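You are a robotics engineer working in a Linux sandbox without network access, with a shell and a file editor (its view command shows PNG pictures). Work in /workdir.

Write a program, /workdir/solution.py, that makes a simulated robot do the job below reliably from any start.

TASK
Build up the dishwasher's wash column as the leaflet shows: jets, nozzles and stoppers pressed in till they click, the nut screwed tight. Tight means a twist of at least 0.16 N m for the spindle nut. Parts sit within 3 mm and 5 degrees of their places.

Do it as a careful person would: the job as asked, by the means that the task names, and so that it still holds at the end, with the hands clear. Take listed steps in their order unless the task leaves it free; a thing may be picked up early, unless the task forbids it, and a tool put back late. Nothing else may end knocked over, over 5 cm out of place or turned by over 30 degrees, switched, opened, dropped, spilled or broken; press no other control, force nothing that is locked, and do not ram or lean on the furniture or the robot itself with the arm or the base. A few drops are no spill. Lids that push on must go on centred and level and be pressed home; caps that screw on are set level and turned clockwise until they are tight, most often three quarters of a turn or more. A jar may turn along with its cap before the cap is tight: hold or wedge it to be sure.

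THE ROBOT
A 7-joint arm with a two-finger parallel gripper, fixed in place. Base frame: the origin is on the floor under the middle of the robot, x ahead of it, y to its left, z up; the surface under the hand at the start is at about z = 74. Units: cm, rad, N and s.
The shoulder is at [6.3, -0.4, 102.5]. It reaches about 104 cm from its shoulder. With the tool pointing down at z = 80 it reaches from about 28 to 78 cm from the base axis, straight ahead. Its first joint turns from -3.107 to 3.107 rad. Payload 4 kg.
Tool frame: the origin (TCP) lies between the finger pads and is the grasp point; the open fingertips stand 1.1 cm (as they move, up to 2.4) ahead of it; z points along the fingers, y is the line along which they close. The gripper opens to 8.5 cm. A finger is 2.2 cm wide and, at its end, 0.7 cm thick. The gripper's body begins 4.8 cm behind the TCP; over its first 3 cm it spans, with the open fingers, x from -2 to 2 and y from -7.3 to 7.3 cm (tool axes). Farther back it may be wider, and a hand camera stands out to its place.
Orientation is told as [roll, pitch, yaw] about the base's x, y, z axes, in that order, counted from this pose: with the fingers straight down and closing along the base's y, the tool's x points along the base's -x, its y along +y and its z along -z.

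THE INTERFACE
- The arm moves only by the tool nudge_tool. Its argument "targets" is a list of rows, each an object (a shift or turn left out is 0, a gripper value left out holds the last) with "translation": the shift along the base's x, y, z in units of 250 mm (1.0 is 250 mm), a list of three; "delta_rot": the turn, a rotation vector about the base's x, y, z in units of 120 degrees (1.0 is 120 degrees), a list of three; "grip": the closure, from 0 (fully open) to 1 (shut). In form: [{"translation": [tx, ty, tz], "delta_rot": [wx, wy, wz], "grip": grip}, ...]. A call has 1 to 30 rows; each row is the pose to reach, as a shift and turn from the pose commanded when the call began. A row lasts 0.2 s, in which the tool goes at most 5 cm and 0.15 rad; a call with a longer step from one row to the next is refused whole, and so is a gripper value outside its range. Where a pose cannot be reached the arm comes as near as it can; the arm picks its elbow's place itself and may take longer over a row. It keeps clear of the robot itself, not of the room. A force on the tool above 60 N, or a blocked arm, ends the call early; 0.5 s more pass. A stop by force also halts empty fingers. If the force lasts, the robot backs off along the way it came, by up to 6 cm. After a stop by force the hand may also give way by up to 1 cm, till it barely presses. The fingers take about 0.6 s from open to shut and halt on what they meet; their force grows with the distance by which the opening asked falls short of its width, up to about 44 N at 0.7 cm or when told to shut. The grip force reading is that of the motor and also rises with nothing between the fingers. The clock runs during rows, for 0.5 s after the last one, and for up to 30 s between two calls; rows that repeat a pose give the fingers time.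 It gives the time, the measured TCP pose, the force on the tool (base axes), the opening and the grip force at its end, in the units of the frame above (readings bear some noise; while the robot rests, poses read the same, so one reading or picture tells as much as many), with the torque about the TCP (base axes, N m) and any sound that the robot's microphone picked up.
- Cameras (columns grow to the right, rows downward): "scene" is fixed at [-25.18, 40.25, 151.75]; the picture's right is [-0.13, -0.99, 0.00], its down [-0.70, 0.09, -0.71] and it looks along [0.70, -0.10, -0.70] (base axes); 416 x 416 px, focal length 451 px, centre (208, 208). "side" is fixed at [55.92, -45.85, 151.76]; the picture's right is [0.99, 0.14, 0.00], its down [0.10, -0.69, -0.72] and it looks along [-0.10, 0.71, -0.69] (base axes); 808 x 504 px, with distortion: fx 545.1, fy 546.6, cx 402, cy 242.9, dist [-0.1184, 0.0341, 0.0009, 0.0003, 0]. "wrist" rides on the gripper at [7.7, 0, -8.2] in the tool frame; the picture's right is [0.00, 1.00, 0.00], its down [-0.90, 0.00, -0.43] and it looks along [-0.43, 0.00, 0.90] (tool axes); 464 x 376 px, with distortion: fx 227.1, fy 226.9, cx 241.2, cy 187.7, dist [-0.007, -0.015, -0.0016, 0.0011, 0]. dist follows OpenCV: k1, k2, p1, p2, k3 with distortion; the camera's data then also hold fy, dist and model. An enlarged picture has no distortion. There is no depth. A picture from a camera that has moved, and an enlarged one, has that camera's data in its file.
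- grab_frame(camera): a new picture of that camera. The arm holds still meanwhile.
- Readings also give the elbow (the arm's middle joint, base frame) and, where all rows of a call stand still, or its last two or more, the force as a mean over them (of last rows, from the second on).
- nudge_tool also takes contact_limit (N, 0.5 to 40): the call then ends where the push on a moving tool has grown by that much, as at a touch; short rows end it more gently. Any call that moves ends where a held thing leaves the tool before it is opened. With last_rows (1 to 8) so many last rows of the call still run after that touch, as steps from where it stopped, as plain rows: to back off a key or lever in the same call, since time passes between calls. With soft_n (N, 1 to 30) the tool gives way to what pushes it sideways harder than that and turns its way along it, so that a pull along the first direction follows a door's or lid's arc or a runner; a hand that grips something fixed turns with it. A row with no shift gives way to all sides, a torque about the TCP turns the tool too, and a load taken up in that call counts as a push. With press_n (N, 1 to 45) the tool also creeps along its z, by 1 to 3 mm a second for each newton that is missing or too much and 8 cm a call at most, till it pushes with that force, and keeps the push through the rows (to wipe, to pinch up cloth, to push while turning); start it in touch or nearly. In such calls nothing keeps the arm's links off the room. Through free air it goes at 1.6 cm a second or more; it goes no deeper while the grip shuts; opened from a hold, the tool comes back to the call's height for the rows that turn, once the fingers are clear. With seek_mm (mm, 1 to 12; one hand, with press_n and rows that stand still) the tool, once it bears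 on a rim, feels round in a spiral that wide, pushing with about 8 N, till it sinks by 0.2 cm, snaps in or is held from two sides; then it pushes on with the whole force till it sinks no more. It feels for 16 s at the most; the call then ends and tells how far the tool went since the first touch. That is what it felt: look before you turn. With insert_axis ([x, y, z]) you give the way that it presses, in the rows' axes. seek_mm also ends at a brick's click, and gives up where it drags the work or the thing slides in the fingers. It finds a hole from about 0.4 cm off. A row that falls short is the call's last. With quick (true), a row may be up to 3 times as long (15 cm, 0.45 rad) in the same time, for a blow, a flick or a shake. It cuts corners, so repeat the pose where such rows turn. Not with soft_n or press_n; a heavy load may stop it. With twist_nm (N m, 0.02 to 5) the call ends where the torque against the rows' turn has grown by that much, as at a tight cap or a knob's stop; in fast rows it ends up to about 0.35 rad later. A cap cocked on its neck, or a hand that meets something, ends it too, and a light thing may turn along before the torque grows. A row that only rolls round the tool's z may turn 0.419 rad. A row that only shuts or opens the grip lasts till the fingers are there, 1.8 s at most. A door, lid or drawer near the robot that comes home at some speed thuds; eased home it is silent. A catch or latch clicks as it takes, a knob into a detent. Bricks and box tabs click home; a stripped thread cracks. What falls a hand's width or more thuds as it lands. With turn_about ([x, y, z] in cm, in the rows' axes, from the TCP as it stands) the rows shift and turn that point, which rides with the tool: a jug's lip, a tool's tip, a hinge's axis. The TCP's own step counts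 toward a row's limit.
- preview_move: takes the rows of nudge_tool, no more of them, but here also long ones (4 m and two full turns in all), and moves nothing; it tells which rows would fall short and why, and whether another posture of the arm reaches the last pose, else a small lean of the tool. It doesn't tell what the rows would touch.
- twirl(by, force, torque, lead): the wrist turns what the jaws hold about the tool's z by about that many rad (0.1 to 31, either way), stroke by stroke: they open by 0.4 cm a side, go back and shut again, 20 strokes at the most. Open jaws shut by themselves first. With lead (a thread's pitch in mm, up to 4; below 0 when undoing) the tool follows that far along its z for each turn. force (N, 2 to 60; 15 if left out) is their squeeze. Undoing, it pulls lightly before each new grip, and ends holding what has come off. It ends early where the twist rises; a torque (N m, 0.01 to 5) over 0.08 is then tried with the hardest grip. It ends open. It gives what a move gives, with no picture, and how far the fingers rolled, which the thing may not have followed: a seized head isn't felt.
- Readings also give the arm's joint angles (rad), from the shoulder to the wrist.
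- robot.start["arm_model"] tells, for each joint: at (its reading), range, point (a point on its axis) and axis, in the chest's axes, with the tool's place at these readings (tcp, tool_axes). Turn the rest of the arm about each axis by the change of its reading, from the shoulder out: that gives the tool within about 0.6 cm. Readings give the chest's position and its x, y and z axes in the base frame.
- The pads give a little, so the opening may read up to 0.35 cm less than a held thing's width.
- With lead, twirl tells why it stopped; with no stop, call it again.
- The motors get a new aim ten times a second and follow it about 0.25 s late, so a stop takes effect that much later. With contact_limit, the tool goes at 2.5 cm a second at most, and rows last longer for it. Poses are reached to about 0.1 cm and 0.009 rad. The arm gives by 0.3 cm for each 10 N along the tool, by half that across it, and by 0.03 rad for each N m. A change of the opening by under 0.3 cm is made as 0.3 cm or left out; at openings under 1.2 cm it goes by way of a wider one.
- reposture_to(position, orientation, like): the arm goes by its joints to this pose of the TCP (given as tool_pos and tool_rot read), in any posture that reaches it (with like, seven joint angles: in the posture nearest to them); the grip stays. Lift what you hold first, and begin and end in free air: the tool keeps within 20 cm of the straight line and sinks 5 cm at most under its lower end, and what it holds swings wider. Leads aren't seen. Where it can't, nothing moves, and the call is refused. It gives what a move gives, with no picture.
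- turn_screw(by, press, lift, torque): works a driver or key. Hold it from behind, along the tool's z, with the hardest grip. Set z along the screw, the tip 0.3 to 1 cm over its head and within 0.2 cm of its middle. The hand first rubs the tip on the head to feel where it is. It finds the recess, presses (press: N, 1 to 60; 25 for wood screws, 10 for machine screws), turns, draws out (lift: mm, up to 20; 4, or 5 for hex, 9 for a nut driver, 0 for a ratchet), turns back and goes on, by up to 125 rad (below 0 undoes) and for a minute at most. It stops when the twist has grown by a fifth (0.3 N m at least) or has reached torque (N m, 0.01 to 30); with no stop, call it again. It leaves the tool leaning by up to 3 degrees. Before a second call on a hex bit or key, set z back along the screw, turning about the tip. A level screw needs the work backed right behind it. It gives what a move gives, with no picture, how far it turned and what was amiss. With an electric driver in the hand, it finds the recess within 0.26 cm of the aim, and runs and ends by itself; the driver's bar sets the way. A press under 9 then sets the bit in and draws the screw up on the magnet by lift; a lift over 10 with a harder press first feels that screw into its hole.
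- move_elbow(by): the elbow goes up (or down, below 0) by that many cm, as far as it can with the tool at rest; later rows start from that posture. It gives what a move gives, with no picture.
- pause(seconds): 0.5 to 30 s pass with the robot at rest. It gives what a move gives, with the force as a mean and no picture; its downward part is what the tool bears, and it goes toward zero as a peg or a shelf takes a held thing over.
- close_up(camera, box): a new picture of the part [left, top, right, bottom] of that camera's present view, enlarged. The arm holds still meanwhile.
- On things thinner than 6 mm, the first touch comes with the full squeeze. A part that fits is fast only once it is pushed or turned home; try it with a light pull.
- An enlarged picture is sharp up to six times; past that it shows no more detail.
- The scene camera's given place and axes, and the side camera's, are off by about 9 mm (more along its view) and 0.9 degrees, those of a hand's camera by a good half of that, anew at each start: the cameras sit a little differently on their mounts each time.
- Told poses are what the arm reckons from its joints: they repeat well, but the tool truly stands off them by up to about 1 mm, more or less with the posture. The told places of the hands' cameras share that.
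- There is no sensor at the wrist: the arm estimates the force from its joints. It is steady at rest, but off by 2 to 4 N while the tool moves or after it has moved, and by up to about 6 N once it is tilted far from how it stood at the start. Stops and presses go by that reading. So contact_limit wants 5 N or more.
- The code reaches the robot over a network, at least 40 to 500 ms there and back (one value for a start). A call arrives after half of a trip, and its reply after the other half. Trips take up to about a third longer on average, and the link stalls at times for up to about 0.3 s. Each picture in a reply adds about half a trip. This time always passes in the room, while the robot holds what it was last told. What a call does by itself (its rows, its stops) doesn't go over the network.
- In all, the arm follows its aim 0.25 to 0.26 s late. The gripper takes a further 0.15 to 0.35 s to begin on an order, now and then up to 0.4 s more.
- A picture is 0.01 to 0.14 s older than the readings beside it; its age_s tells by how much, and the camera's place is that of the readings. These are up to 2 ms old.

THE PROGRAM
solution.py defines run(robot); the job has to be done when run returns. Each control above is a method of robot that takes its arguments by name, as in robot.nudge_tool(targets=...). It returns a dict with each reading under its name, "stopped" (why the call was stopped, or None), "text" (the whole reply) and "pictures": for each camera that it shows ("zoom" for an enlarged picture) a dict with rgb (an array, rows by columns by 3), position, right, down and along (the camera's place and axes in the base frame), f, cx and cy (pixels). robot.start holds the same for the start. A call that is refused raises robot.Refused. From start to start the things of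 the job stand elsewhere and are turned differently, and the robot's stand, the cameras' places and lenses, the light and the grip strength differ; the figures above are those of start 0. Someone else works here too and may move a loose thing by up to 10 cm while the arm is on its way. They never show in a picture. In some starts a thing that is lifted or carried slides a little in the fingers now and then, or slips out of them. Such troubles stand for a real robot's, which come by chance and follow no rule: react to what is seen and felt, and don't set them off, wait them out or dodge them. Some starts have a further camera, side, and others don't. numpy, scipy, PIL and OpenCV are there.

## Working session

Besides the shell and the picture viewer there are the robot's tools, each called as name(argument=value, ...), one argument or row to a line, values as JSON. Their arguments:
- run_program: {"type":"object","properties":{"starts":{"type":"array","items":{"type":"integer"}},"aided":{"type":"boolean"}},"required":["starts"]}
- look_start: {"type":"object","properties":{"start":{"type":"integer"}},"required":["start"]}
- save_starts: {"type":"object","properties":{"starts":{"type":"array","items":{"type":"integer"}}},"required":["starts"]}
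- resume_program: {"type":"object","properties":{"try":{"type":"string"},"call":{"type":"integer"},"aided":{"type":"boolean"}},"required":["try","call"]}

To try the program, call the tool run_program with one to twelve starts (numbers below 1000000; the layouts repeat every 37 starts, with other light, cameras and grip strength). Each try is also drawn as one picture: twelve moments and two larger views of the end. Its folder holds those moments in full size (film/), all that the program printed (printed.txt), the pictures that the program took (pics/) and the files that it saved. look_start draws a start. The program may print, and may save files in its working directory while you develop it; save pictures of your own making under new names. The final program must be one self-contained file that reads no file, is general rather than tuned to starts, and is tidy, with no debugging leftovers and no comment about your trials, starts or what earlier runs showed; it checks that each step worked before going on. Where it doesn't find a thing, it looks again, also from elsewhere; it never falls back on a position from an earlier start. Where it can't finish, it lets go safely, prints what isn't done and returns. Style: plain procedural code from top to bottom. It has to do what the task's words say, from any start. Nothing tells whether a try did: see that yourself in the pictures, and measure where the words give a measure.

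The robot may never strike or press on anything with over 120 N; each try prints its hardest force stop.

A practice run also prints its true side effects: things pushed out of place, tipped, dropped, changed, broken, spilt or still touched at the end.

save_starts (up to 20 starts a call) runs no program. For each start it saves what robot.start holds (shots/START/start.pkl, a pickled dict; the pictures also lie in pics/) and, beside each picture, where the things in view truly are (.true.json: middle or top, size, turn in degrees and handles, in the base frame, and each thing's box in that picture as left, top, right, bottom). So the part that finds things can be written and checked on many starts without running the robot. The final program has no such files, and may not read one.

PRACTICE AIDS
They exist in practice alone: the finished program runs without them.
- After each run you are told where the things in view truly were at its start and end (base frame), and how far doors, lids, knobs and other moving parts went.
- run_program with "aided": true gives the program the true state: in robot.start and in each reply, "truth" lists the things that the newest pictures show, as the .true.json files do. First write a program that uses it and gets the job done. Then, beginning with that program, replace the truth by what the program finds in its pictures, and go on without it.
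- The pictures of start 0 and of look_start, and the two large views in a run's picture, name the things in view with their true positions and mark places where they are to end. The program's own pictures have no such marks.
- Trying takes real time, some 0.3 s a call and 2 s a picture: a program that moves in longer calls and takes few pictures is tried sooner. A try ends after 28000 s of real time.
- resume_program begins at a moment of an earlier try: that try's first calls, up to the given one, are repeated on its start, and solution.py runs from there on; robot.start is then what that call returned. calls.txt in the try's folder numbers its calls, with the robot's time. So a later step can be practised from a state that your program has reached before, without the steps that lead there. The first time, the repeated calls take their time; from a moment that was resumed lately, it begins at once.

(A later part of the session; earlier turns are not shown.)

```bash
cd /workdir/dev; cat i_survey.py m_run.py z_exp.py lib.py
```

```text
# ---------------------------------------------------------------- surveying the table

def put_camera(eye, heading, lean):
    rot = attitude(heading, lean)
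    travel(eye - rot @ CAMERA, rot, FULL_WIDTH)


def straighten_arm():
    """Takes the hand high over the table, and the arm into the posture with the elbow up."""
    move(np.r_[state['pos'][:2], max(state['pos'][2], state['table'] + 36)])
    joints, angle = state['reply']['joint angles'], azimuth(state['pos'])
    if abs(joints[2]) > 0.3:
        pos, heading = polar(50, angle, state['table'] + 38), angle + np.sign(joints[6]) * np.pi / 2
        try:
            act('reposture_to', position=pos.tolist(), orientation=[0.0, 0.0, float(wrap(heading + np.pi))], like=posture(pos, attitude(heading)).tolist())
        except state['robot'].Refused:
            act('move_elbow', by=20)


def survey(middle, spread, radius=58.0):
    """Pictures of the table from an arc high over it."""
    angles, side = middle + np.linspace(spread, -spread, round(spread / 0.13) + 1), np.copysign(1, state['reply']['joint angles'][6])
    views = []
    for angle in angles if azimuth(state['pos']) > middle else angles[::-1]:
        put_camera(polar(radius, angle, state['table'] + 45), angle + side * np.pi / 2, 0.25)
        views += [picture_of(polar(reach, angle + side * 3.3 / reach, state['table']), 44) for reach in (42, 78)]
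    return views


def stereo_views(angle):
    """Three pictures of the far side of the table, taken a little apart."""
    put_camera(polar(56, angle, state['table'] + 45), angle, 0.75)
    pos, rot = state['aim']
    views = []
    for offset in ([0, 0, 0], [0, 3.5, 0], [3.2, 0, 1.5]):
        expect(move(pos + rot @ offset))
        views.append(picture_of(state['pos'] + state['rot'] @ [-10, 0, 30], np.inf))
    return views


def feel_block(column):
    """The height of the column's block, felt with the fingertips near one of its corners."""
    high, corner = state['aim'][0][2], column['pos'] + column['rot'] @ [7.5, -4.5, 0]
    heading = min(bearing(corner - column['pos']) + np.pi / 4 * np.array([1, 3, 5, 7]), key=lambda a: abs(wrap(a - azimuth(corner))))
    travel(np.r_[corner[:2], high], attitude(heading), 0)
    shift((corner[2] + tip_reach(0) + 3 - high) * UP)
    heights = [column['pos'][2] + 3]
    for _ in range(4):
        shift((column['pos'][2] - 3 + tip_reach(0) - state['pos'][2]) * UP, step=0.15, contact_limit=5)
        heights.append(state['pos'][2] - tip_reach(0))
        shift(0.6 * UP)
        if abs(heights[-1] - heights[-2]) < 0.06:
            break
    shift((high - state['pos'][2]) * UP)
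    return heights[-1]


def calibrate(column, views):
    """Finds the error of the hand camera's mount and the column's exact pose. Returns whether that worked."""
    pad_views, column_views = [], [view for view in views if in_picture(view, project(view, column['pos']))]
    for turn in (-2.2, -0.75, 0.75, 2.2):
        put_camera(column['pos'] + 30 * UP + 4.7 * flat(azimuth(column['pos']) + turn), azimuth(column['pos']) + turn, 0.0)
        column_views.append(picture_of(column['pos'], 30))
        if abs(turn) > 1:
            pad_views += [(picture_of(state['pos'] + state['rot'] @ [0.5, side * 4.55, 1.0], 6), side) for side in (-1, 1)]
    found, share = solve_camera(pad_views, column_views, np.r_[column['pos'][:2], feel_block(column)], bearing(column['rot'][:, 0]))
    if share > 0.5:
        state['camera error'], state['table'] = found[:6], found[8] - BLOCK[2]
        column.update(pos=found[6:9], rot=turned(found[9] * UP))
    return share > 0.5


def map_clutter(points):
    """Notes the height of the large things on the table that are no part of the job."""
    room, table = state['room'], state['table']
    state['clutter'] = np.full(room['size'], table, np.float32)
    known = value_at(room, room_map(state['things'], 1.2), points)
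    points = points[(points[:, 2] > table + 1.8) & (known < np.maximum(points[:, 2] - 5, table + 0.1))]
    _, voxels, counts = np.unique(np.floor(points / 1.2), axis=0, return_inverse=True, return_counts=True)
    points = points[counts[voxels.ravel()] >= 8]
    x, y = np.clip(cells_of(room, points) + 0.5, 0, room['size'][0] - 1).astype(int).T
    heights = state['clutter'].copy()
    np.maximum.at(heights, (y, x), np.where(points[:, 2] > table + 22, table + 34, points[:, 2] + 0.5))
    heights = cv2.morphologyEx(heights, cv2.MORPH_CLOSE, disc(room, 2.0))
    _, labels, sizes, _ = cv2.connectedComponentsWithStats(np.uint8(heights > table + 1))
    heights[sizes[labels, cv2.CC_STAT_AREA] * room['cell'] ** 2 < 30] = table
    state['clutter'] = heights


def find_tray(views, kind):
    """The tray of this kind, or None. The rests for its arm lie on the side away from the column."""
    centre, trials = state['column']['pos'], [(None, None, 0.0)]
    edges = np.vstack([outline(kind, None), rectangle(*TRAY_SIZE, 0)])
    for _, place, yaw in spot(views, window(centre, 64, 0.4), edges, state['table'] + 1.2, np.radians(np.arange(0, 360, 2)), 0.3, 8)[:4]:
        if not any(thing['kind'] in TRAY and apart(thing['pos'], place) < 20 for thing in state['things']):
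            yaw += 0 if (place - centre) @ flat(yaw + np.pi / 2) * TRAY[kind]['rests'] > 0 else np.pi
            trials.append(fit(views, kind, np.r_[place[:2], state['table'] + TRAY_FLOOR], turned(yaw * UP), [0.5, 0.5, 0.01, 1e-4, 1e-4, 0.03], (7, 5, 3, 2)))
    pos, rot, share = max(trials, key=lambda trial: trial[2])
    return dict(kind=kind, pos=pos, rot=rot) if share > 0.4 else None


def candidates(views, kind, fallen=False):
    """Places and yaws at which the survey's pictures may show a thing of this kind, best first."""
    table, centre = state['table'], state['column']['pos']
    if kind in ARM:
        edges = outline(kind, None)
        finds = spot(views, window(centre, 64, 0.3), edges[edges[:, 2] == 0], table + 1.0 + ARM[kind]['depth'], np.radians(np.arange(0, 180, 2)), 0.3, 3)
        return [(place, yaw) for _, place, yaw in finds]
    grid, radius, top = window(centre, 64, 0.2), max(r for r, _ in PROFILE[kind]), max(z for _, z in PROFILE[kind])
    if kind in COLOURED:
        level = table + (3.0 if kind == 'bung' and not fallen else 1.1)
        colour = fused(views, grid, level, lambda view: colour_mask(view['smooth'], kind))[..., 0]
        score = cv2.GaussianBlur(colour, (0, 0), 2) - 1.5 * cv2.blur(colour, (41, 41))
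        return [(place, 0.0) for place, _ in peaks(score, grid, level, 0.12, 0.8)]
    if fallen:
        finds = spot(views, grid, rectangle(top, 2 * radius, 0, 0.1), table + 0.3 + radius, np.radians(np.arange(0, 180, 10)))
        return [(place, yaw) for _, place, yaw in finds]
    finds = spot(views, grid, np.vstack([circle(0, 0, 0, r, int(40 * r)) for r, z in PROFILE[kind] if z == top]), table + 0.3 + top)
    return [(place - top / 2 * UP, 0.0) for _, place, _ in finds]


def explained(kind, place):
    """Whether a known thing stands at the place and could have been taken for one of this kind."""
    if value_at(state['room'], state['clutter'], place) > state['table'] + 5:
        return True
    for thing in state['things']:
        local = (place - thing['pos']) @ thing['rot']
        if thing['kind'] in (*TRAY, 'spindle'):
            alike = False
        elif thing['kind'] in ARM:
            alike = kind not in COLOURED and abs(local[0]) < 16 and abs(local[1]) < 1.3 and (kind not in ARM or not thing.get('mounted'))
        elif thing['kind'] == 'column':
            alike = kind not in COLOURED and min(apart(local, well) for well in [(0, 0, 0), (*BUNG_WELL, 0), *[(*xy, 0) for xy in CUP_WELLS]]) < 1.5
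        else:
            alike = (kind not in ARM and apart(place, centre_of(thing)) < 0.4 + max(r for r, _ in PROFILE[thing['kind']])
                     and (kind not in COLOURED or kind == thing['kind'] or (kind, thing['kind']) == ('nozzle', 'bush')))
        if alike:
            return True
    return False


def look_at(point, span, across=None):
    """A close picture of a point, as nearly from above as the arm and the room allow, or well across the view given."""
    heights, sights = room_map(state['things'], 2.0), room_map(state['things'], 0.0)
    now, now_rot = state['aim']
    options = []
    for distance in (max(21, 1.5 * span), max(29, 1.5 * span + 8)):
        for heading in azimuth(point) + np.arange(-6, 7) * 0.4:
            for lean, slant in ((0, 0), (0, -0.55), (0.3, 0), (0.55, 0.05), (0.55, 0.55), (0.85, 0.35), (0.85, 0.85)):
                rot, sight = attitude(heading, lean), attitude(heading, slant)[:, 2]
                pos = point - distance * sight - rot @ CAMERA
                if strain(pos, rot) > 0.8 or headroom(state['room'], heights, np.vstack(underside(FULL_WIDTH, lean)) @ rot.T + pos) < 2:
                    continue
                angle = slant if across is None else np.arccos(np.clip(sight @ unit(point - across['pos']), -1, 1)) - 0.6
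                hidden = headroom(state['room'], sights, point - np.outer(np.arange(4, distance, 0.4), sight)) < 0
                turn = abs(wrap(heading - azimuth(pos)) - wrap(heading_of(now_rot) - azimuth(now))) + abs(lean - lean_of(now_rot))
                options.append((4 * abs(angle) + abs(slant) + 2 * hidden + strain(pos, rot) + 0.2 * turn + 0.05 * distance, pos, rot))
    if not options:
        return None
    travel(*min(options, key=lambda option: option[0])[1:], FULL_WIDTH)
    return picture_of(point, span)


def gap_under(part):
    """How far a part seems to float over the table, tray, column or arm under it."""
    grid = window(part['pos'], 5, 0.05)
    under = cv2.erode(height_map(grid, [thing for thing in state['things'] if thing['kind'] not in PROFILE]), disc(grid, 0.2))
    gaps = [headroom(grid, under, placed(circle(0, 0, z, r), part['pos'], part['rot'])[:, :3]) for r, z in PROFILE[part['kind']] if r > 0]
    return min([gap for gap in gaps if gap > -0.35], default=np.inf)


def rested(part):
    """The part, set down on what lies under it. Pictures tell its height less well than that does."""
    gap = gap_under(part)
    return dict(part, pos=part['pos'] - (gap if gap < 0.45 else 0) * UP)


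def right_shade(part, view):
    """Whether a part is as light or dark as it should be; that tells the rings, the bush and the nut apart."""
    if part['kind'] not in TWO_SIDED:
        return True
    radius, height = np.mean(PROFILE[part['kind']], 0)
    core = placed(circle(0, 0, height, radius), part['pos'], part['rot'])[:, :3]
    colour = np.median(sample(view['smooth'], project(view, core)[None])[0], 0)
    light, brass = colour[0] / np.percentile(view['smooth'][..., 0], 60), colour_mask(colour, 'bush') > 0.3
    return {'bush': brass, 'ring': light > 0.95 and not brass, 'nut': light < 1.05 and not brass}[part['kind']]


def examine(kind, place, yaw, views):
    """The thing of this kind at the place, seen closely, or None if there is none."""
    pos, rot = place, turned(yaw * UP)
    close = [look_at(place, 20 if kind in ARM else 9)]
    close += [look_at(place, 20 if kind in ARM else 9, close[0])] if close[0] else []
    close = [view for view in close if view]
    if not close:
        return None
    if kind in ARM:
        trials = [fit(close + views, kind, pos, rot @ turned([0, pitch, 0]), [0.5, 0.5, 0.5, 0.02, 0.05, 0.05], (9, 7, 5, 3, 2)) for pitch in (-0.08, 0, 0.08)]
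        pos, rot, share = max(trials, key=lambda trial: trial[2])
        return dict(kind=kind, pos=pos, rot=rot) if share > 0.3 else None
    part, share = identify(close, kind, place, 1.8)
    if part and kind in TWO_SIDED and part['rot'][2, 2] < 0:
        part.update(pos=part['pos'] + 2 * middle_of(kind) * part['rot'][:, 2], rot=part['rot'] * [1, -1, -1])
    if not part or share < (0.5 if gap_under(part) < 0.45 else 0.7) or explained(kind, centre_of(part)) or not right_shade(part, close[0]):
        return None
    return rested(part)


def missing(kind):
    return COUNT[kind] - sum(thing['kind'] == kind for thing in state['things'])


def find_in(views, kind, fallen=False, tries=3):
    """Adds what is missing of a kind to the known things, as far as the survey's pictures lead to it."""
    for place, yaw in candidates(views, kind, fallen) if missing(kind) else []:
        if missing(kind) and tries and not explained(kind, place):
            thing = examine(kind, place, yaw, views)
            state['things'] += [thing] if thing else []
            tries -= not thing


# ---------------------------------------------------------------- the job

def get_bearings():
    """Finds the column, calibrates the hand's camera on it, and finds the trays and the parts."""
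    scene = act('grab_frame', camera='scene')['pictures']['scene']
    middle = scene['position'] + scene['along'] * (state['table'] - scene['position'][2]) / scene['along'][2]
    note_lens(act('grab_frame', camera='wrist')['pictures']['wrist'])
    straighten_arm()
    edges = outline('column', None)
    for radius in (58, 48, 64):
        views = survey(azimuth(middle), 1.04, radius)
        finds = spot(views, window(middle, 44, 0.4), edges[edges[:, 2] == 0], state['table'] + BLOCK[2], np.radians(np.arange(0, 360, 4)), 0.35, 5)
        column = finds and dict(kind='column', pos=finds[0][1], rot=turned(finds[0][2] * UP))
        if column:
            trios = [stereo_views(azimuth(column['pos']) + turn) for turn in (-0.6, 0, 0.6)]
            if calibrate(column, views):
                break
    else:
        raise Unfinished('the base is not to be found')
    state.update(column=column, things=[column, dict(column, kind='spindle')])
    views = [corrected(view, state['camera error']) for view in views]
    points = np.vstack([stereo_points([corrected(view, state['camera error']) for view in trio]) for trio in trios])
    for kind in TRAY:
        tray = find_tray(views, kind)
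        state['things'] += [tray] if tray else []
    map_clutter(points)
    for kind in COUNT:
        find_in(views, kind)
        map_clutter(points)


def build():
    get_bearings()
    for kind in LEAFLET:
        if kind == 'nut':
            align_arms()
        mount(kind)
    if not align_arms():
        raise Unfinished('the arms are not in line with the base')


# ---- experiment scaffolding
import pickle, traceback, time
LOG, OUT = [], []
np.set_printoptions(precision=2, suppress=True, linewidth=250)
def say(*a):
    OUT.append('%5.0f %3d ' % (state['reply']['t'], state['calls']) + ' '.join('%.2f' % x if isinstance(x, (float, np.floating)) else str(x) for x in a))
def brief(tag, r=None):
    r = r or state['reply']
    say(tag, 'p', r['tool_pos'], 'F', r['force'], 'w', r['width'], r['grip_force'], 'stop', (r['stopped'] or '')[:50], r.get('heard', ''))
def keep(tag, v):
    d = {k: x for k, x in v.items() if k not in ('smooth', 'rgb') and not isinstance(k, tuple)}
    d.update(tag=tag, p=state['pos'], R=state['rot'], width=state['width'], jpg=cv2.imencode('.jpg', v['rgb'], [1, 95])[1], held=state['held'], n=len(LOG))
    LOG.append(d)
    return v
def snapshot():
    return pickle.loads(pickle.dumps({k: v for k, v in state.items() if not isinstance(k, tuple) and k not in ('robot', 'reply', 'clutter')}))
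def fixed_shot(tag, point, span, cam='scene'):
    aim = state['aim']
    if cam not in state: state[cam] = act('grab_frame', camera=cam)['pictures'][cam]
    c = state[cam]
    q = np.array(point, float) - c['position']
    z = q @ c['along']
    u = np.array([c['cx'] + c['f'] * (q @ c['right']) / z, c['cy'] + c['f'] * (q @ c['down']) / z])
    size = np.array(c['rgb'].shape[1::-1], float)
    half = size / 2 * max(span * c['f'] / z / size[0], 1 / 6)
    u = np.clip(u, half, size - half)
    r = act('close_up', camera=cam, box=np.r_[u - half, u + half].tolist())
    state['aim'] = aim
    return keep(tag, r['pictures']['zoom'])
def wrap_call(name, before=None, after=None):
    f = globals()[name]
    def g(*a, **k):
        old = state.get('tag'); state['tag'] = name if name not in ('act', 'picture_of', 'fit', 'travel', 'look_at', 'picture_of_held') else old
        try:
            if before: before(*a, **k)
            r = f(*a, **k)
            if after: after(r, *a, **k)
            return r
        except Setback as e:
            if not hasattr(e, 'told'): e.told = 1; say('!! SETBACK in', name, str(e)[:150], state['pos'], 'w', state['width'], state['reply']['joint angles'], '#%d' % len(LOG))
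            raise
        finally:
            state['tag'] = old
    globals()[name] = g
deg = lambda a: '%.0f' % np.degrees(a)
def _act(r, name, **k):
    state['calls'] += 1
    if state['calls'] > state.get('limit', 9999): state['limit'] = 99999; raise KeyError('too many calls')
    if name == 'twirl': brief('  twirl', r)
    elif 'seek_mm' in k: say('   seek', r['text'][-330:].replace('\n', ' | '), r['tool_pos'])
    elif name == 'nudge_tool' and (r['stopped'] or r.get('heard')) and state['tag'] not in ('touch_down', 'park'): brief('   .%s %s' % (state['tag'], k.get('contact_limit', '')), r)
def _fit(r, views, kind, pos, rot, *a, **k):
    if state['tag'] == 'refit_held': LOG[-1].setdefault('fits', []).append((kind, r[0], r[1])); state['shares'] = state.get('shares', [])[-2:] + [round(float(r[2]), 2)]
    elif state['tag'] in ('refit_loose', 'sits'):
        say('    fit', state['tag'], kind, 'share', float(r[2]), 'd', r[0] - pos, 'turn', np.degrees(turn_between(rot, r[1])).round(0), '#%d' % (len(LOG) - 1))
        LOG[-1].setdefault('fits', []).append((kind, r[0], r[1]))
    elif 'jpg' in LOG[-1]: LOG[-1]['last'] = (kind, r[0], r[1])
def _arm(r, arm, view, yaws):
    say('    arm', arm['kind'], 'share', float(r[2]), 'd', r[0] - arm['pos'], 'dyaw %.2f' % np.degrees(wrap(bearing(r[1][:, 0]) - bearing(arm['rot'][:, 0]))), 'off %.2f' % np.degrees(wrap(2 * (bearing(r[1][:, 0]) - proper_yaw(arm['kind']))) / 2), '#%d' % (len(LOG) - 1))
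    LOG[-1]['fits'] = [(arm['kind'], r[0], r[1])]
def _plan(r, kind):
    g, arm, yaw = r
    if g: say('  plan', kind, 'seat' if g['for_seat'] else 'PARK', centre_of(g['part']), 'tilt', deg(np.arccos(g['part']['rot'][2, 2])), 'lean', deg(lean_of(g['rot'])), deg(lean_of(g['way']['rot'])), 'head', deg(wrap(heading_of(g['rot']) - azimuth(g['pos']))), 'w', g['held']['width'], g['opening'], 'cost', g['cost'], g['way']['cost'], 'short', g['way'].get('short', ''), 'SWING %s' % deg(wrap(yaw - bearing(arm['rot'][:, 0]))) if arm else '')
def _mount(kind):
    state['limit'] = min(state['calls'] + 260, 1500); say('MOUNT', kind); LOG.append(dict(tag='state', kind=kind, call=state['calls'], state=snapshot()))
def _ident(t, views, kind, centre, reach):
    say('  identify', kind, centre, 'share', float(t[1]), t[0] and centre_of(t[0]), t[0] and t[0]['rot'][:, 2], '#%d' % (len(LOG) - 1))
    LOG[-1]['ask'] = (kind, centre)
    if t[0]: LOG[-1]['fits'] = [(kind, t[0]['pos'], t[0]['rot'])]
def instrument():
    wrap_call('act', after=_act)
    wrap_call('picture_of', after=lambda v, *a: keep(state['tag'], v))
    wrap_call('fit', after=_fit); wrap_call('refit_arm', after=_arm); wrap_call('plan', after=_plan); wrap_call('mount', before=_mount); wrap_call('identify', after=_ident)
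    wrap_call('touch_down', after=lambda r, *a: say('   rise', float(r)))
    wrap_call('take', after=lambda r, g: say('   taken w', state['width'], 'held', state['held']['pos'], 'lean', deg(upright_lean(state['held'])), state.get('shares'), '#%d' % (len(LOG) - 1)))
    wrap_call('held_as_seen', after=lambda r, v: state['as seen'] and say('    held d', centre_of(r) - centre_of(state['as seen']), deg(upright_lean(r) - upright_lean(state['as seen'])), state['shares'][-2:], '#%d' % (len(LOG) - 1)))
    wrap_call('feel_in', before=lambda w: say('  seat', w['seat']['spot'], 'lean', deg(lean_of(w['rot'])), 'head', deg(wrap(heading_of(w['rot']) - azimuth(w['seat']['pos']))), 'short', float(w['short'])),
              after=lambda r, w: say('   fed', 'NO' if r is None else 'h %.2f sag %.2f' % (state['pos'][2] - r[2], sag(w['seat'])), state['heard']))
    wrap_call('press', before=lambda: state.update(p0=state['pos']), after=lambda r: say('   press', r, state['pos'] - state['p0'], state['reply']['force']))
    wrap_call('sits', after=lambda r, *a: say('   sits', r))
    wrap_call('tighten', after=lambda r, *a: say('   tight', r))
    wrap_call('calibrate', after=lambda r, c, v: say('cal', r, state['camera error'], c['pos']))
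    for n in ('search', 'swing', 'park', 'press_with_fingertips', 'align_arms', 'regain'): wrap_call(n, before=lambda *a, n=n: say('  >', n))
    for n in ('refit_loose', 'refit_held', 'check_hold', 'sight_hole', 'sight_arm', 'survey', 'stereo_views', 'examine', 'travel', 'put_on_seat'): wrap_call(n)
def begin(robot):
    state.update({'robot': robot, 'camera error': np.zeros(6), 'heard': '', 'offsets': [np.zeros(3)], 'things': [], 'held': None, 'as seen': None, 'last seen': [], 'table': 74.0, 'room': window(SHOULDER, 110, 0.4), 'calls': 0})
    state['clutter'] = np.full(state['room']['size'], 94, np.float32)
    take_readings(robot.start)
def run(robot):
    try:
        begin(robot); instrument()
        experiment(robot)
        say('DONE')
    except Exception as e:
        say('ENDED', repr(e) if isinstance(e, (Unfinished, Setback)) else traceback.format_exc()); print(OUT[-1][-400:])
    try: fixed_shot('end', state['column']['pos'] + 5 * UP, 40)
    except Exception: pass
    LOG.append(dict(tag='state', kind='end', state=snapshot(), clutter=state['clutter']))
    for d in LOG:
        if d['tag'] in ('stereo_views',): d.pop('jpg', None)
    pickle.dump(LOG, open('log.pkl', 'wb'))
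    open('out.txt', 'w').write('\n'.join(OUT) + '\n')
def restore(robot, folder, call):
    L = pickle.load(open('/workdir/runs/%s/log.pkl' % folder, 'rb'))
    S = [d for d in L if d['tag'] == 'state']
    state.update([d for d in S if d.get('call') == call][0]['state']); state['clutter'] = S[-1]['clutter']
    LOG.append(dict(tag='none'))
    aim = state['aim']; act('pause', seconds=0.5); state['aim'] = aim
def verbose():
    def after(r, path, width=None, **k):
        say('      go', state['tag'], len(path), path[-1][0], k, '->', r['tool_pos'], r['force'], r['ft_torque'], 'w', r['width'], (r['stopped'] or '')[:200], r.get('heard', ''))
    f = globals()['follow']
    def g(path, width=None, **k):
        r = f(path, width, **k); after(r, path, width, **k); return r
    globals()['follow'] = g
import glob
for f in sorted(glob.glob('/workdir/dev/[a-y]_*.py')): exec(compile(open(f).read(),f,'exec'))
from mont import mont, load, sm
from vis0 import truth, grid
np.set_printoptions(precision=3,suppress=True,linewidth=170)
def old_view(d):
    state.update(pos=d['p'],rot=d['R'],width=d['width']); return d
def draw(v,m,s=2,im=None,col=(255,0,255)):
    if im is None: im=cv2.resize(v['rgb'],None,fx=s,fy=s,interpolation=cv2.INTER_CUBIC)
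    for u in project(v,m[:,:3]):
        if np.abs(u).max()<5000: cv2.circle(im,tuple(int(round(x)) for x in ((u+0.5)*s-0.5)*16),14,col,-1,cv2.LINE_AA,4)
    return im
```

```bash
cd /workdir/dev; cat j_grasp.py
```

```text
# ---------------------------------------------------------------- planning

def mounted(kind):
    return [thing for thing in state['things'] if thing['kind'] == kind and thing.get('mounted')]


def loose(kind):
    return [thing for thing in state['things'] if thing['kind'] == kind and not thing.get('mounted')]


def on_spindle(kind):
    return kind in (*TWO_SIDED, *ARM)


def proper_yaw(kind):
    return bearing(state['column']['rot'][:, 0]) + (np.pi / 2 if kind == 'rinse arm' else 0)


def seats(kind):
    """The free places for a part of this kind, each told as the part would be once it is mounted there."""
    base = mounted(PLUGS[kind][0])[0] if kind in PLUGS else state['column']
    if kind in PLUGS:
        spots = [(side * x, 0, 0) for x in PLUGS[kind][1] for side in (-1, 1)]
    elif on_spindle(kind):
        stack = sum(len(mounted(other)) * thickness for other, thickness in THICKNESS.items())
        spots = [(0, 0, BOSS_HEIGHT + stack + (ARM[kind]['depth'] if kind in ARM else 0))]
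    else:
        spots = [(*BUNG_WELL, 0)] if kind == 'bung' else [(*well, -WELL_DEPTH) for well in CUP_WELLS]
    places = [dict(kind=kind, pos=base['pos'] + base['rot'] @ spot, rot=turned(proper_yaw(kind) * UP), mounted=base, spot=np.array(spot, float)) for spot in spots]
    return [place for place in places if all(np.linalg.norm(place['pos'] - other['pos']) > 1 for other in mounted(kind))]


def riders(arm):
    return [thing for thing in state['things'] if thing.get('mounted') is arm]


def turn_arm_model(arm, yaw):
    """Notes that a mounted arm, with what is pressed into it, stands at this yaw."""
    arm['rot'] = turned(yaw * UP)
    for plug in riders(arm):
        plug['pos'] = arm['pos'] + arm['rot'] @ plug['spot']


def contacts(part, for_seat):
    """Ways for the pads to meet a part: the hand's heading, the width between them, and the points at which they touch."""
    kind, axis = part['kind'], part['rot'][:, 2]
    radius, low, high = HOLD[kind][:3]
    line = part['pos'] + np.outer(np.linspace(low, high, 7)[1:-1], axis)
    if kind in ARM:
        return [(bearing(side * part['rot'][:, 0]), 2 * radius, line + x * part['rot'][:, 0]) for side in (-1, 1) for x in (0, -3.5, 3.5, -7, 7)]
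    if abs(axis[2]) > 0.98:
        return [(heading, 2 * radius, line) for heading in np.arange(24) * np.pi / 12]
    ways, corners = [(bearing(side * axis), 2 * radius, line) for side in (-1, 1)], np.vstack(solids_of(part))
    for heading in [] if for_seat else bearing(axis) + np.arange(48) * np.pi / 24:
        across = corners @ flat(heading + np.pi / 2)
        ends = np.array([corners[across < across.min() + 0.03].mean(0), corners[across > across.max() - 0.03].mean(0)])
        if abs(np.sin(heading - bearing(axis))) > 0.1 and np.ptp(across) > 0.88 * np.linalg.norm(ends[1] - ends[0]):
            ways.append((heading, np.ptp(across), ends))
    return ways


def in_hand(part, pos, rot, width):
    """The part in the frame of a hand at this pose. The pads set it straight if it lies nearly square to them."""
    held = dict(kind=part['kind'], pos=(part['pos'] - pos) @ rot, rot=rot.T @ part['rot'], width=width)
    if abs(held['rot'][1, 2]) < 0.21:
        centre, axis, across = centre_of(held) * [1, 0, 1], unit(held['rot'][:, 2] * [1, 0, 1]), np.array([0.0, 1.0, 0.0])
        held['rot'] = np.stack([np.cross(across, axis), across, axis], 1)
        held['pos'] = held['pos'] + centre - centre_of(held)
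    return held


def upright_lean(held):
    """The hand's lean at which the held part stands upright."""
    return np.arctan2(held['rot'][0, 2], -held['rot'][2, 2])


def finger_points(width, opening, lean):
    return np.vstack([underside(width, lean)[0], underside(opening, lean)[0]])


def effort(pos, rot):
    return max(strain(pos, rot), strain(pos + 6 * UP, rot))


def grips(part, for_seat):
    """Ways to take a part, best first. With for_seat, the pads leave free the end that goes into its seat."""
    kind, things, grid = part['kind'], others(part), window(centre_of(part), 12 if part['kind'] in ARM else 8, 0.05)
    fine, coarse = height_map(grid, things), room_map(things, 0.8)
    maps = [(gap, cv2.dilate(fine, disc(grid, margin)), cost) for gap, margin, cost in ((0.7, 0.35, 0), (0.4, 0.2, 0.15), (0.22, 0.1, 0.4))]
    slides, lifts, found = np.arange(-12, 13) * 0.1, np.arange(40) * 0.1, []
    for heading, width, line in contacts(part, for_seat):
        tip = tip_reach(width)
        for lean in np.radians([-30, -20, -15, -10, -5, 0, 10, 20, 30, 45, 60] if len(line) > 2 else [-15, 0, 20, 40]):
            rot = attitude(heading, lean)
            start = line.mean(0) - tip * rot[:, 2]
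            held, load = in_hand(part, start, rot, width), effort(start, rot)
            if load >= 1 or for_seat and not can_stand(held):
                continue
            doubt = sum(np.linalg.norm(turn_between(rot, tried)) < 0.3 for tried in part.get('tried', []))
            body = 0.5 - headroom(state['room'], coarse, underside(width + 1.4, lean)[1] @ rot.T + start)
            corners = lattice([-PAD_HALF_WIDTH, PAD_HALF_WIDTH], [0], [tip - 3.75, tip]) @ rot.T
            for gap, heights, cost in maps:
                starts = start + np.outer(slides, flat(heading))
                floor = -headroom(grid, heights, finger_points(width, width + 2 * gap, lean) @ rot.T + starts[:, None])
                poses = starts[:, None] + (np.maximum(floor + 0.05, body)[:, None] + lifts)[..., None] * UP
                x, _, z = np.moveaxis((line - poses[:, :, None]) @ rot, -1, 0)
                depth = np.clip(np.minimum(tip - z, PAD_HALF_WIDTH - np.abs(x)), -0.1, 0.7)
                depth = depth.mean(-1) if len(line) > 2 else 0.5 * depth.min(-1) + 0.2 * depth.max(-1)
                costs = np.interp(depth, [0.07, 0.08, 0.15, 0.35, 0.7], [99, 3, 1.6, 0.5, 0]) + 0.15 * np.abs(x.mean(-1)) + 0.03 * np.abs(tip - 1.1 - z.mean(-1))
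                if for_seat:
                    spare = ((poses[:, :, None] + corners - part['pos']) @ part['rot'][:, 2]).min(-1) - HOLD[kind][3]
                    costs += np.interp(spare, [-0.41, -0.4, -0.01, 0, 0.15], [99, 1.1, 0.8, 0.25, 0]) + 99 * (kind == 'nut') * (np.abs(x.mean(-1)) > 0.05)
                best = np.unravel_index(costs.argmin(), costs.shape)
                if costs[best] < 9:
                    found.append(dict(part=part, pos=poses[best], rot=rot, opening=width + 2 * gap, held=in_hand(part, poses[best], rot, width),
                                      floor=starts[best[0], 2] + floor[best[0]],
                                      cost=costs[best] + cost + 0.6 * doubt + 0.6 * load ** 2 + 0.5 * abs(lean) + 0.1 * apart(line.mean(0), centre_of(part))))
    return sorted(found, key=lambda grip: grip['cost'])


def can_stand(held):
    """Whether the hand can lean so that the held part stands upright; for the nut it must not lean at all."""
    lean = upright_lean(held)
    return abs(held['rot'][1, 2]) < 0.1 and (abs(lean) < 0.06 if held['kind'] == 'nut' else -0.75 < lean < 1.55)


def seat_maps(kind):
    """The free seats for a kind, each with the height maps that the fingers and the rest of the hand have to clear there."""
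    things = [thing for thing in state['things'] if not (on_spindle(kind) and thing['kind'] == 'spindle')]
    coarse, found = room_map(things, 0.6), []
    for seat in seats(kind):
        grid = window(seat['pos'], 12 if kind in ARM else 8, 0.1)
        found.append((seat, grid, cv2.dilate(height_map(grid, things), disc(grid, 0.2)), coarse))
    return found


def sag(seat):
    """How far a seat sinks under a push, since the arms rock on the spindle."""
    return 0.05 * abs(seat['spot'][0]) if seat['kind'] in PLUGS else 0.0


def seating(held, maps):
    """The best way to put the held part on a free seat, or None. It tells the hand's attitude, and how far short of the seat it has to stop."""
    kind, lean, found = held['kind'], upright_lean(held), []
    fingers, body = finger_points(held['width'], held['width'] + 0.8, lean), underside(held['width'] + 0.8, lean)[1]
    for seat, grid, fine, coarse in maps if can_stand(held) else []:
        for heading in proper_yaw(kind) + np.arange(0, 2 * np.pi, np.pi if kind in ARM else np.pi / 18):
            rot = attitude(heading, lean)
            pos = seat['pos'] - rot @ held['pos']
            load = max(effort(pos, rot), strain(pos + (10 if on_spindle(kind) else 3) * UP, rot))
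            if load >= 1:
                continue
            room = headroom(state['room'], coarse, body @ rot.T + pos) - sag(seat) - 0.2
            short = max(0, -room, -headroom(grid, fine, fingers @ rot.T + pos))
            if on_spindle(kind) and abs(held['pos'][0]) < 3:
                short = max(short, state['column']['pos'][2] + SPINDLE_HEIGHT - pos[2] - 4.4 * np.cos(lean))
            if short <= HOLD[kind][4] and not (kind in PLUGS and room < 0):
                turn = abs(wrap(heading - azimuth(pos)))
                found.append(dict(seat=seat, rot=rot, short=short, cost=0.8 * load ** 2 + 0.1 * short + 0.15 * max(0, 2 - room) + 0.05 * turn))
    return min(found, key=lambda way: way['cost'], default=None)


def parking_places():
    """Clear places on the trays' floors, the handiest first."""
    room, level = state['room'], state['table'] + TRAY_FLOOR
    clear = cv2.distanceTransform(np.uint8(np.abs(room_map(state['things'], 0) - level) < 0.1), cv2.DIST_L2, 5) * room['cell']
    y, x = np.indices(room['size']) * room['cell'] + (room['corner'] - SHOULDER[:2])[::-1, None, None]
    score = np.where(clear > 2, np.minimum(clear, 4.2) + 10 - np.maximum(np.abs(np.hypot(x, y) - 52), 8) / 6 + 0.01 * clear, 0).astype(np.float32)
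    return [place for place, _ in peaks(score, room, level, 0, 3)][:4]


def parking(held, places, heights):
    """The best way to lay the held part down so that it can be taken better: upright, or else a plug on its side."""
    kind, found = held['kind'], []
    corners = np.vstack(solids_of(held))
    for lean in np.r_[np.radians([-25, -10, 0, 15, 30, 45, 60]), np.clip(upright_lean(held), -0.45, 1.05)]:
        fingers, body = finger_points(held['width'], held['width'] + 1.0, lean), underside(held['width'] + 1.0, lean)[1]
        for place in places:
            for heading in azimuth(place) + np.arange(-5, 6) * 0.5:
                rot = attitude(heading, lean)
                pos = place - rot @ centre_of(held)
                pos[2] = place[2] - (corners @ rot[2]).min()
                drop = max(0, place[2] - pos[2] - (fingers @ rot[2]).min(), 0.5 - headroom(state['room'], heights, body @ rot.T + pos))
                axis, load = rot @ held['rot'][:, 2], effort(pos, rot)
                tilt = np.arccos(np.clip(abs(axis[2]) if kind in TWO_SIDED else axis[2], -1, 1))
                lying = abs(tilt - np.pi / 2) + 0.3 * max(0, abs(wrap(bearing(axis) - azimuth(place))) - 0.8)
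                miss = min(4 * tilt + 0.1, lying) if kind in COLOURED else min(tilt, lying + 1)
                if load < 1 and drop < 0.8:
                    found.append(dict(pos=pos + drop * UP, rot=rot, cost=2 * miss + drop + 0.6 * load ** 2 + 0.3 * abs(lean)
                                      + 0.01 * apart(place, state['pos']) + 0.02 * max(0, apart(place, SHOULDER) - 58)))
    return min(found, key=lambda way: way['cost'], default=None)


def swing_path(arm, yaw):
    """The hand's poses for turning a mounted arm to this yaw by one of its ends, or None if it cannot be done."""
    now, kind, found = bearing(arm['rot'][:, 0]), arm['kind'], []
    heights, width = room_map(others(arm, *riders(arm)), 0.8), ARM[kind]['width']
    hand = np.vstack(underside(width + 1.6, 0))
    angles = np.linspace(now, now + wrap(yaw - now), int(abs(wrap(yaw - now)) / 0.06) + 2)
    if any(headroom(state['room'], state['clutter'], arm['pos'] + np.outer([-17, -13, 13, 17], flat(angle))) < 2.5 for angle in angles):
        return None
    for end in (0, np.pi):
        for facing in (0, np.pi):
            path = [(arm['pos'] + (ARM[kind]['length'] / 2 - 4) * flat(angle + end) + (tip_reach(width) - 0.8 * ARM[kind]['depth']) * UP,
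                     attitude(angle + end + facing)) for angle in angles]
            load = max(effort(*pose) for pose in path)
            if load < 1 and all(headroom(state['room'], heights, hand @ rot.T + pos) > 0.3 for pos, rot in path):
                found.append((load, path))
    return min(found, key=lambda way: way[0], default=(0, None))[1]


def best_grip(parts, for_seat, dearest):
    """The best grip on one of these parts, either to mount it or to lay it down elsewhere; None if there is none."""
    options = sorted((grip for part in parts for grip in grips(part, for_seat) if grip['cost'] < dearest), key=lambda grip: grip['cost'])
    best, least = None, np.inf
    if options:
        maps, places, heights = seat_maps(parts[0]['kind']), parking_places(), room_map(state['things'], 0.8)
        for grip in options[:60 if for_seat else 25]:
            way = grip['cost'] < least - 0.3 and (seating(grip['held'], maps) if for_seat else parking(grip['held'], places, heights))
            if way and grip['cost'] + way['cost'] < least:
                best, least = dict(grip, way=way, for_seat=for_seat), grip['cost'] + way['cost']
    return best


def plan(kind):
    """How to go on with a kind of part: a grip, and the arm that has to be swung first, if any, with its new yaw.

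    A sure grip that leads to the seat comes first, then laying a part down where it is better to take, then any grip.
    """
    arms = [arm for name in ARM for arm in mounted(name)][::-1]
    awkward = [part for part in loose(kind) if not part.get('parked') and kind not in ARM]
    for parts, for_seat, dearest in ((loose(kind), True, 1.45), (awkward, False, 2.0), (loose(kind), True, 9), (loose(kind), False, 9)):
        grip = best_grip(parts, for_seat, dearest)
        if grip:
            return grip, None, None
        for turn in np.radians([30, -30, 60, -60, 90, -90]) if parts else []:
            for arm in arms:
                now = bearing(arm['rot'][:, 0])
                if swing_path(arm, now + turn):
                    turn_arm_model(arm, now + turn)
                    grip = best_grip(parts, for_seat, dearest)
                    turn_arm_model(arm, now)
                    if grip:
                        return grip, arm, now + turn
    return None, None, None
```

```bash
cd /workdir/dev; cat k_work.py
```

```text
# ---------------------------------------------------------------- looking after things

def screened_by(things, pos, rot):
    """A test for fit: which points of a thing at this pose lie under or behind these small parts."""
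    def hidden(view, points):
        rays, found = unit(points @ rot.T + pos - view['pos']), np.zeros(len(points), bool)
        for thing in things:
            found |= np.linalg.norm(np.cross(rays, centre_of(thing) - view['pos']), axis=1) < HOLD[thing['kind']][0] + 0.45
        return found

    return hidden


def carried():
    """The held part in the base frame."""
    held = state['held']
    return dict(held, pos=state['pos'] + state['rot'] @ held['pos'], rot=state['rot'] @ held['rot'])


def refit_arm(arm, view, yaws):
    """A mounted arm's pose as a view shows it, tried from these yaws, and the share of its outline that is seen."""
    plugs, trials = riders(arm) + ([carried()] if state['held'] else []), []
    for yaw in yaws:
        rot = turned(yaw * UP)
        trials.append(fit([view], arm['kind'], arm['pos'], rot, [0.06, 0.06, 0.03, 0.004, 0.004, 0.1], (8, 5, 3, 2, 2), hidden=screened_by(plugs, arm['pos'], rot)))
    return max(trials, key=lambda trial: trial[2])


def sight_arm(arm):
    """Looks at a mounted arm from above and notes how it is turned."""
    now, view = bearing(arm['rot'][:, 0]), look_at(arm['pos'], 22)
    edges = outline(arm['kind'], None)
    yaws = now + np.radians(np.arange(-90, 90, 0.5))
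    scores = [best_shift(view, placed(edges, arm['pos'], turned(yaw * UP)), 2)[1] for yaw in yaws]
    _, rot, share = refit_arm(arm, view, yaws[np.argsort(scores)[-3:]])
    if share < 0.3:
        raise Setback(f'the {arm["kind"]} is not seen on the spindle')
    turn_arm_model(arm, bearing(rot[:, 0]))


def swing(arm, yaw):
    """Turns a mounted arm to a yaw, with one of its ends between the fingers."""
    sight_arm(arm)
    path, width = swing_path(arm, yaw), ARM[arm['kind']]['width']
    if not path:
        raise Setback(f'the {arm["kind"]} cannot be turned')
    pos, rot = path[0]
    travel(pos + 4 * UP, rot, width + 1.6)
    expect(move(pos, step=0.5, contact_limit=8))
    set_width(width + 0.15)
    expect(follow(path[1:]))
    settle(*path[-1])
    set_width(width + 1.6)
    shift(4 * UP)
    turn_arm_model(arm, yaw)
    sight_arm(arm)


def align_arms():
    """Turns the mounted arms to lie along and across the base. Returns whether they do."""
    for _ in range(5):
        crooked = []
        for arm in mounted('wash arm') + mounted('rinse arm'):
            sight_arm(arm)
            now = bearing(arm['rot'][:, 0])
            turn = wrap(2 * (proper_yaw(arm['kind']) - now)) / 2
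            crooked += [(arm, now + turn)] if abs(turn) > 0.011 else []
        if not crooked:
            return True
        for arm, yaw in crooked:
            if swing_path(arm, yaw):
                swing(arm, yaw)
    return False


def lose(part):
    """Notes that a part is no longer where it was thought to be."""
    state['things'] = others(part)
    state['last seen'].append((part['kind'], centre_of(part)))


def search(kind):
    """Looks for a missing part: first round the place where one was last seen, then all over the table."""
    for _, place in [entry for entry in state['last seen'] if entry[0] == kind][::-1]:
        place = np.r_[place[:2], state['table'] + 1]
        for span in (14, 30):
            view = look_at(place, span) if not loose(kind) else None
            for fallen in (False, True) if view else []:
                find_in([view], kind, fallen, tries=2)
    state['last seen'] = [entry for entry in state['last seen'] if entry[0] != kind]
    for radius, spread in ((58, 1.04), (44, 1.3), (66, 0.9)):
        if not loose(kind):
            views = survey(azimuth(state['column']['pos']), spread, radius)
            for fallen in (False, True):
                find_in(views, kind, fallen, tries=4)
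    if not loose(kind):
        raise Unfinished(f'no {kind} is to be found')


# ---------------------------------------------------------------- taking and laying down

def refit_loose(part, reach):
    """A part as a picture from here shows it near its known place, or None if it doesn't lie there like that."""
    kind, view = part['kind'], picture_of(centre_of(part), 18 if part['kind'] in ARM else 8)
    offset = match(view, kind, part['pos'], part['rot'], reach)[0]
    pos, rot, share = fit([view], kind, part['pos'], part['rot'], [reach, reach, 0.005, 0.01, 0.01, 0.1], (7, 5, 3, 2, 2), shifts=[offset])
    return dict(part, pos=pos, rot=rot) if share > 0.45 else None


def picture_of_held():
    kind = state['held']['kind']
    return picture_of(centre_of(carried()), 12 if kind in ARM else 3.5 + 1.5 * HOLD[kind][0])


def refit_held(view, play, axes, reach=0.0):
    """The held part as the view shows it, free by play along the first and last of the axes, and its outline's share."""
    part = carried()
    offsets = [match(view, part['kind'], part['pos'], part['rot'], reach)[0]] if reach else None
    pos, rot, share = fit([view], part['kind'], part['pos'], part['rot'], [play[0], 0.02, play[1], 0.002, play[2], 0.002], (7, 5, 3, 2, 2), axes, offsets)
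    return in_hand(dict(part, pos=pos, rot=rot), state['pos'], state['rot'], part['width']), share


def held_as_seen(view):
    """The held part as the view shows it, taken to be as far from the camera as before."""
    sight = unit(centre_of(carried()) - view['pos'])
    axes = np.stack([np.cross(state['rot'][:, 1], sight), state['rot'][:, 1], sight], 1)
    trials = [refit_held(view, [0.3, 0.003, 0.1], axes, reach) for reach in (0.0, 1.2)]
    return trials[int(trials[1][1] > trials[0][1] + 0.1)][0]


def touch_down(grip, pos):
    """Lowers the open fingers till they touch the ground. Returns by how much that is higher than was thought."""
    ground = pos[2] + grip['floor'] - grip['pos'][2] + (tip_reach(grip['opening']) - tip_reach(grip['held']['width'])) * abs(grip['rot'][2, 2])
    expect(move(np.r_[pos[:2], ground + 0.4], step=0.5, contact_limit=8))
    touched = shift(-0.75 * UP, step=0.08, contact_limit=5)['stopped']
    if state['pos'][2] > ground + 0.28:
        raise Setback('a finger met something')
    return state['pos'][2] - ground if touched else 0.0


def take(grip):
    """Picks a part up. It is looked at once more from just above, and again when the fingers have shut."""
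    part, rot, width = grip['part'], grip['rot'], grip['held']['width']
    part['tried'] = part.get('tried', []) + [rot]
    travel(grip['pos'] + 3.5 * UP, rot, grip['opening'])
    seen = refit_loose(part, 1.0)
    if not seen:
        lose(part)
        raise Setback(f'the {part["kind"]} is not where it was')
    moved, turn = centre_of(seen) - centre_of(part), turn_between(part['rot'], seen['rot'])[2]
    part.update(seen)
    if np.linalg.norm(moved) > 0.4 or abs(turn) > 0.1:
        part['tried'].pop()
        raise Setback(f'the {part["kind"]} has moved')
    pos = centre_of(part) + turned(turn * UP) @ (grip['pos'] + moved - centre_of(part))
    rot = turned(turn * UP) @ rot
    settle(pos + 3 * UP, rot)
    if grip['pos'][2] - grip['floor'] < 0.12:
        rise = touch_down(grip, pos) * UP
        pos, part['pos'] = pos + rise, part['pos'] + rise
    else:
        expect(move(pos, step=0.5, contact_limit=8))
    settle(pos, rot)
    set_width(0)
    if not (width - 0.45 if grip['for_seat'] else 0.5 * width) < state['width'] < width + 0.4:
        set_width(grip['opening'])
        lose(part)
        raise Setback(f'the fingers missed the {part["kind"]}')
    state['things'], state['held'] = others(part), in_hand(part, state['pos'], state['rot'], state['width'] + 0.1)
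    if grip['for_seat']:
        view = picture_of_held()
        state['held'] = refit_held(view, [0.2, 0.003, 0.02], turned(heading_of(rot) * UP))[0]
        state['as seen'] = held_as_seen(view)
    expect(shift(3 * UP, step=1.5))


def check_hold():
    """Looks at the held part. Returns whether it sits in the fingers as before; if not, notes how it sits now."""
    view, before = picture_of_held(), state['as seen']
    now = held_as_seen(view)
    if np.linalg.norm(centre_of(now) - centre_of(before)) < 0.12 and abs(upright_lean(now) - upright_lean(before)) < 0.08:
        return True
    state['held'] = now
    state['held'], share = refit_held(view, [0.3, 0.3, 0.1], state['rot'])
    state['as seen'] = held_as_seen(view) if share > 0.3 else None
    return False


def let_go(rise=3.5):
    """Opens the fingers a little and lifts them. Returns the part as it was let go."""
    part = carried()
    set_width(part['width'] + 0.9)
    state['held'] = state['as seen'] = None
    shift(rise * UP, step=2)
    return dict(kind=part['kind'], pos=part['pos'], rot=part['rot'])


def park():
    """Lays the held part down on a clear place, and looks at how it has come to rest."""
    way = parking(state['held'], parking_places(), room_map(state['things'], 0.8))
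    if not way:
        raise Unfinished(f'there is no place to lay the {state["held"]["kind"]} down')
    travel(way['pos'] + 2 * UP, way['rot'])
    shift(-2.5 * UP, step=0.2, contact_limit=5)
    shift(0.1 * UP)
    part = let_go()
    found = examine(part['kind'], centre_of(part), bearing(part['rot'][:, 0]), [])
    if found:
        state['things'].append(dict(found, parked=True))
    else:
        lose(part)


# ---------------------------------------------------------------- mounting

def mouth(seat):
    """How far over its seat a part begins to go in."""
    kind = seat['kind']
    if on_spindle(kind):
        return state['column']['pos'][2] + SPINDLE_HEIGHT - seat['pos'][2] + (ARM[kind]['depth'] if kind in ARM else 0)
    return -PROFILE[kind][0][1] if kind in PLUGS else WELL_DEPTH


def sight_hole(seat):
    """Where a hole of a mounted arm is, seen in a picture from here, so that the errors of hand and camera drop out."""
    arm = seat['mounted']
    turns = np.array([0, -0.15, 0.15, -0.3, 0.3, -0.5, 0.5, -0.75, 0.75, -1.0, 1.0]) / abs(seat['spot'][0])
    pos, rot, share = refit_arm(arm, picture_of(seat['pos'], 13), bearing(arm['rot'][:, 0]) + turns)
    if share < 0.35:
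        sight_arm(arm)
        raise Setback(f'the {arm["kind"]} has turned')
    turn_arm_model(arm, bearing(rot[:, 0]))
    seat['pos'] = arm['pos'] + arm['rot'] @ seat['spot']
    return pos + rot @ seat['spot']


def feel_in(way):
    """Lowers the held part into its seat, and tries a little to each side where it meets the rim.

    Returns the hand's position with the part on its seat, or None if it has not gone in.
    """
    seat, rot, kind = way['seat'], way['rot'], way['seat']['kind']
    entered = mouth(seat) - sag(seat) - (0.2 if kind == 'nut' else 0.35 if kind in PLUGS else 0.8)
    over = seat['pos'] - rot @ state['held']['pos'] + (mouth(seat) + 1.5) * UP
    travel(over, rot)
    for ahead, aside in TRIALS:
        if not check_hold():
            raise Setback(f'the {kind} has slid in the fingers')
        place = sight_hole(seat) if kind in PLUGS else seat['pos']
        pos = place - rot @ state['held']['pos'] + ahead * flat(heading_of(rot)) + aside * rot[:, 1]
        settle(pos + (mouth(seat) + 0.5) * UP, rot)
        shift(-min(1.5, mouth(seat)) * UP, step=0.2, contact_limit=7)
        if not state['reply']['stopped']:
            lowest = way['short'] if way['short'] and kind not in PLUGS else -sag(seat) - 0.6
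            move(pos + lowest * UP, step=0.2 if kind in PLUGS else 0.5, contact_limit=7)
        if state['width'] < state['held']['width'] - 0.5:
            raise Setback(f'the {kind} has left the fingers')
        if 'snap' in state['heard'] or state['pos'][2] < pos[2] + entered:
            if on_spindle(kind) and state['pos'][2] > pos[2] + way['short'] + 1.5:
                act('nudge_tool', targets=[{}] * 2, press_n=8, seek_mm=2, insert_axis=[0, 0, -1])
            return pos
        move(np.r_[state['pos'][:2], over[2]], rot)
    return None


def press():
    """Pushes straight down, harder and harder, till a plug clicks home. Returns whether it did."""
    pos, rot = state['aim']
    for depth in np.arange(0.8, 3.7, 0.35):
        if 'snap' in state['heard'] or state['reply']['force'][2] > 36 or move(pos - depth * UP, rot, step=0.2)['stopped']:
            break
        state['aim'] = pos - depth * UP, rot
    return 'snap' in state['heard']


def press_with_fingertips(seat):
    """Presses a plug that stands in its hole home from above."""
    top = seat['pos'] + (max(z for _, z in PROFILE[seat['kind']]) + tip_reach(0)) * UP
    heading = min(bearing(seat['mounted']['rot'][:, 0]) + np.pi / 2 * np.array([1, 3]), key=lambda a: abs(wrap(a - azimuth(top))))
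    travel(top + 1.5 * UP, attitude(heading), 0)
    shift(-3 * UP, step=0.2, contact_limit=7)
    clicked = press()
    move(top + 0.3 * UP, attitude(heading), step=0.3)
    shift(3 * UP)
    return clicked


def sits(seat, reach=0.3):
    """Whether a picture from here shows a part upright on this seat."""
    kind = seat['kind']
    view = picture_of(centre_of(seat), 20 if kind in ARM else 8)
    pos, rot, share = fit([view], kind, seat['pos'], seat['rot'], [0.05, 0.05, 0.3, 0.05, 0.05, 0.05], (9, 7, 5, 3, 2))
    return share > 0.3 and np.linalg.norm(pos - seat['pos']) < reach and rot[2, 2] > 0.996


def tighten(seat):
    """Screws the nut down till the twist rises. The hand starts with the nut between its fingers."""
    level, rot = state['held']['pos'][2], state['aim'][1]
    state['held'] = None
    for _ in range(12):
        reply = act('twirl', by=2 * np.pi, force=25, torque=NUT_TWIST, lead=NUT_PITCH)
        if reply['stopped'] and 'torque' in reply['stopped']:
            break
        settle(np.r_[seat['pos'][:2], max(state['pos'][2], seat['pos'][2] + level)], rot)
    tight = bool(reply['stopped']) and state['pos'][2] - level < seat['pos'][2] + 0.45
    set_width(5)
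    shift(4 * UP)
    return tight


def put_on_seat(way):
    """Mounts the held part, and notes it as mounted once that is checked."""
    seat, kind = way['seat'], way['seat']['kind']
    state['heard'] = ''
    pos = feel_in(way)
    if pos is None:
        park()
        return
    if kind == 'nut':
        done = tighten(seat)
    elif kind in PLUGS:
        done = press()
        move(pos + (0 if done else way['short']) * UP, way['rot'], step=0.25)
        let_go()
        done = done or sits(seat, 0.7) and press_with_fingertips(seat)
    else:
        shift(0.1 * UP)
        let_go()
        done = sits(seat)
    if done:
        state['things'].append(seat)
    else:
        lose(seat)
    if done and kind in ARM:
        sight_arm(seat)


def regain():
    """After a setback: notes whether the part is still held, and lifts the hand clear."""
    if state['held'] and state['width'] < state['held']['width'] - 0.5:
        lose(carried())
        state['held'] = state['as seen'] = None
    shift(3 * UP, step=1.5)


def mount(kind):
    """Finds a part of this kind, and keeps at it till it is mounted."""
    count, setbacks = len(mounted(kind)), 0
    for _ in range(16):
        try:
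            if not state['held']:
                setbacks = 0
                if not loose(kind):
                    search(kind)
                grip, arm, yaw = plan(kind)
                if not grip:
                    raise Unfinished(f'the {kind} lies where the hand cannot take it')
                if arm:
                    swing(arm, yaw)
                    continue
                take(grip)
            way = seating(state['held'], seat_maps(kind)) if state['as seen'] and setbacks < 3 else None
            if way:
                put_on_seat(way)
            else:
                park()
        except Setback:
            setbacks += 1
            regain()
        if len(mounted(kind)) > count:
            return
    raise Unfinished(f'the {kind} could not be mounted')
```

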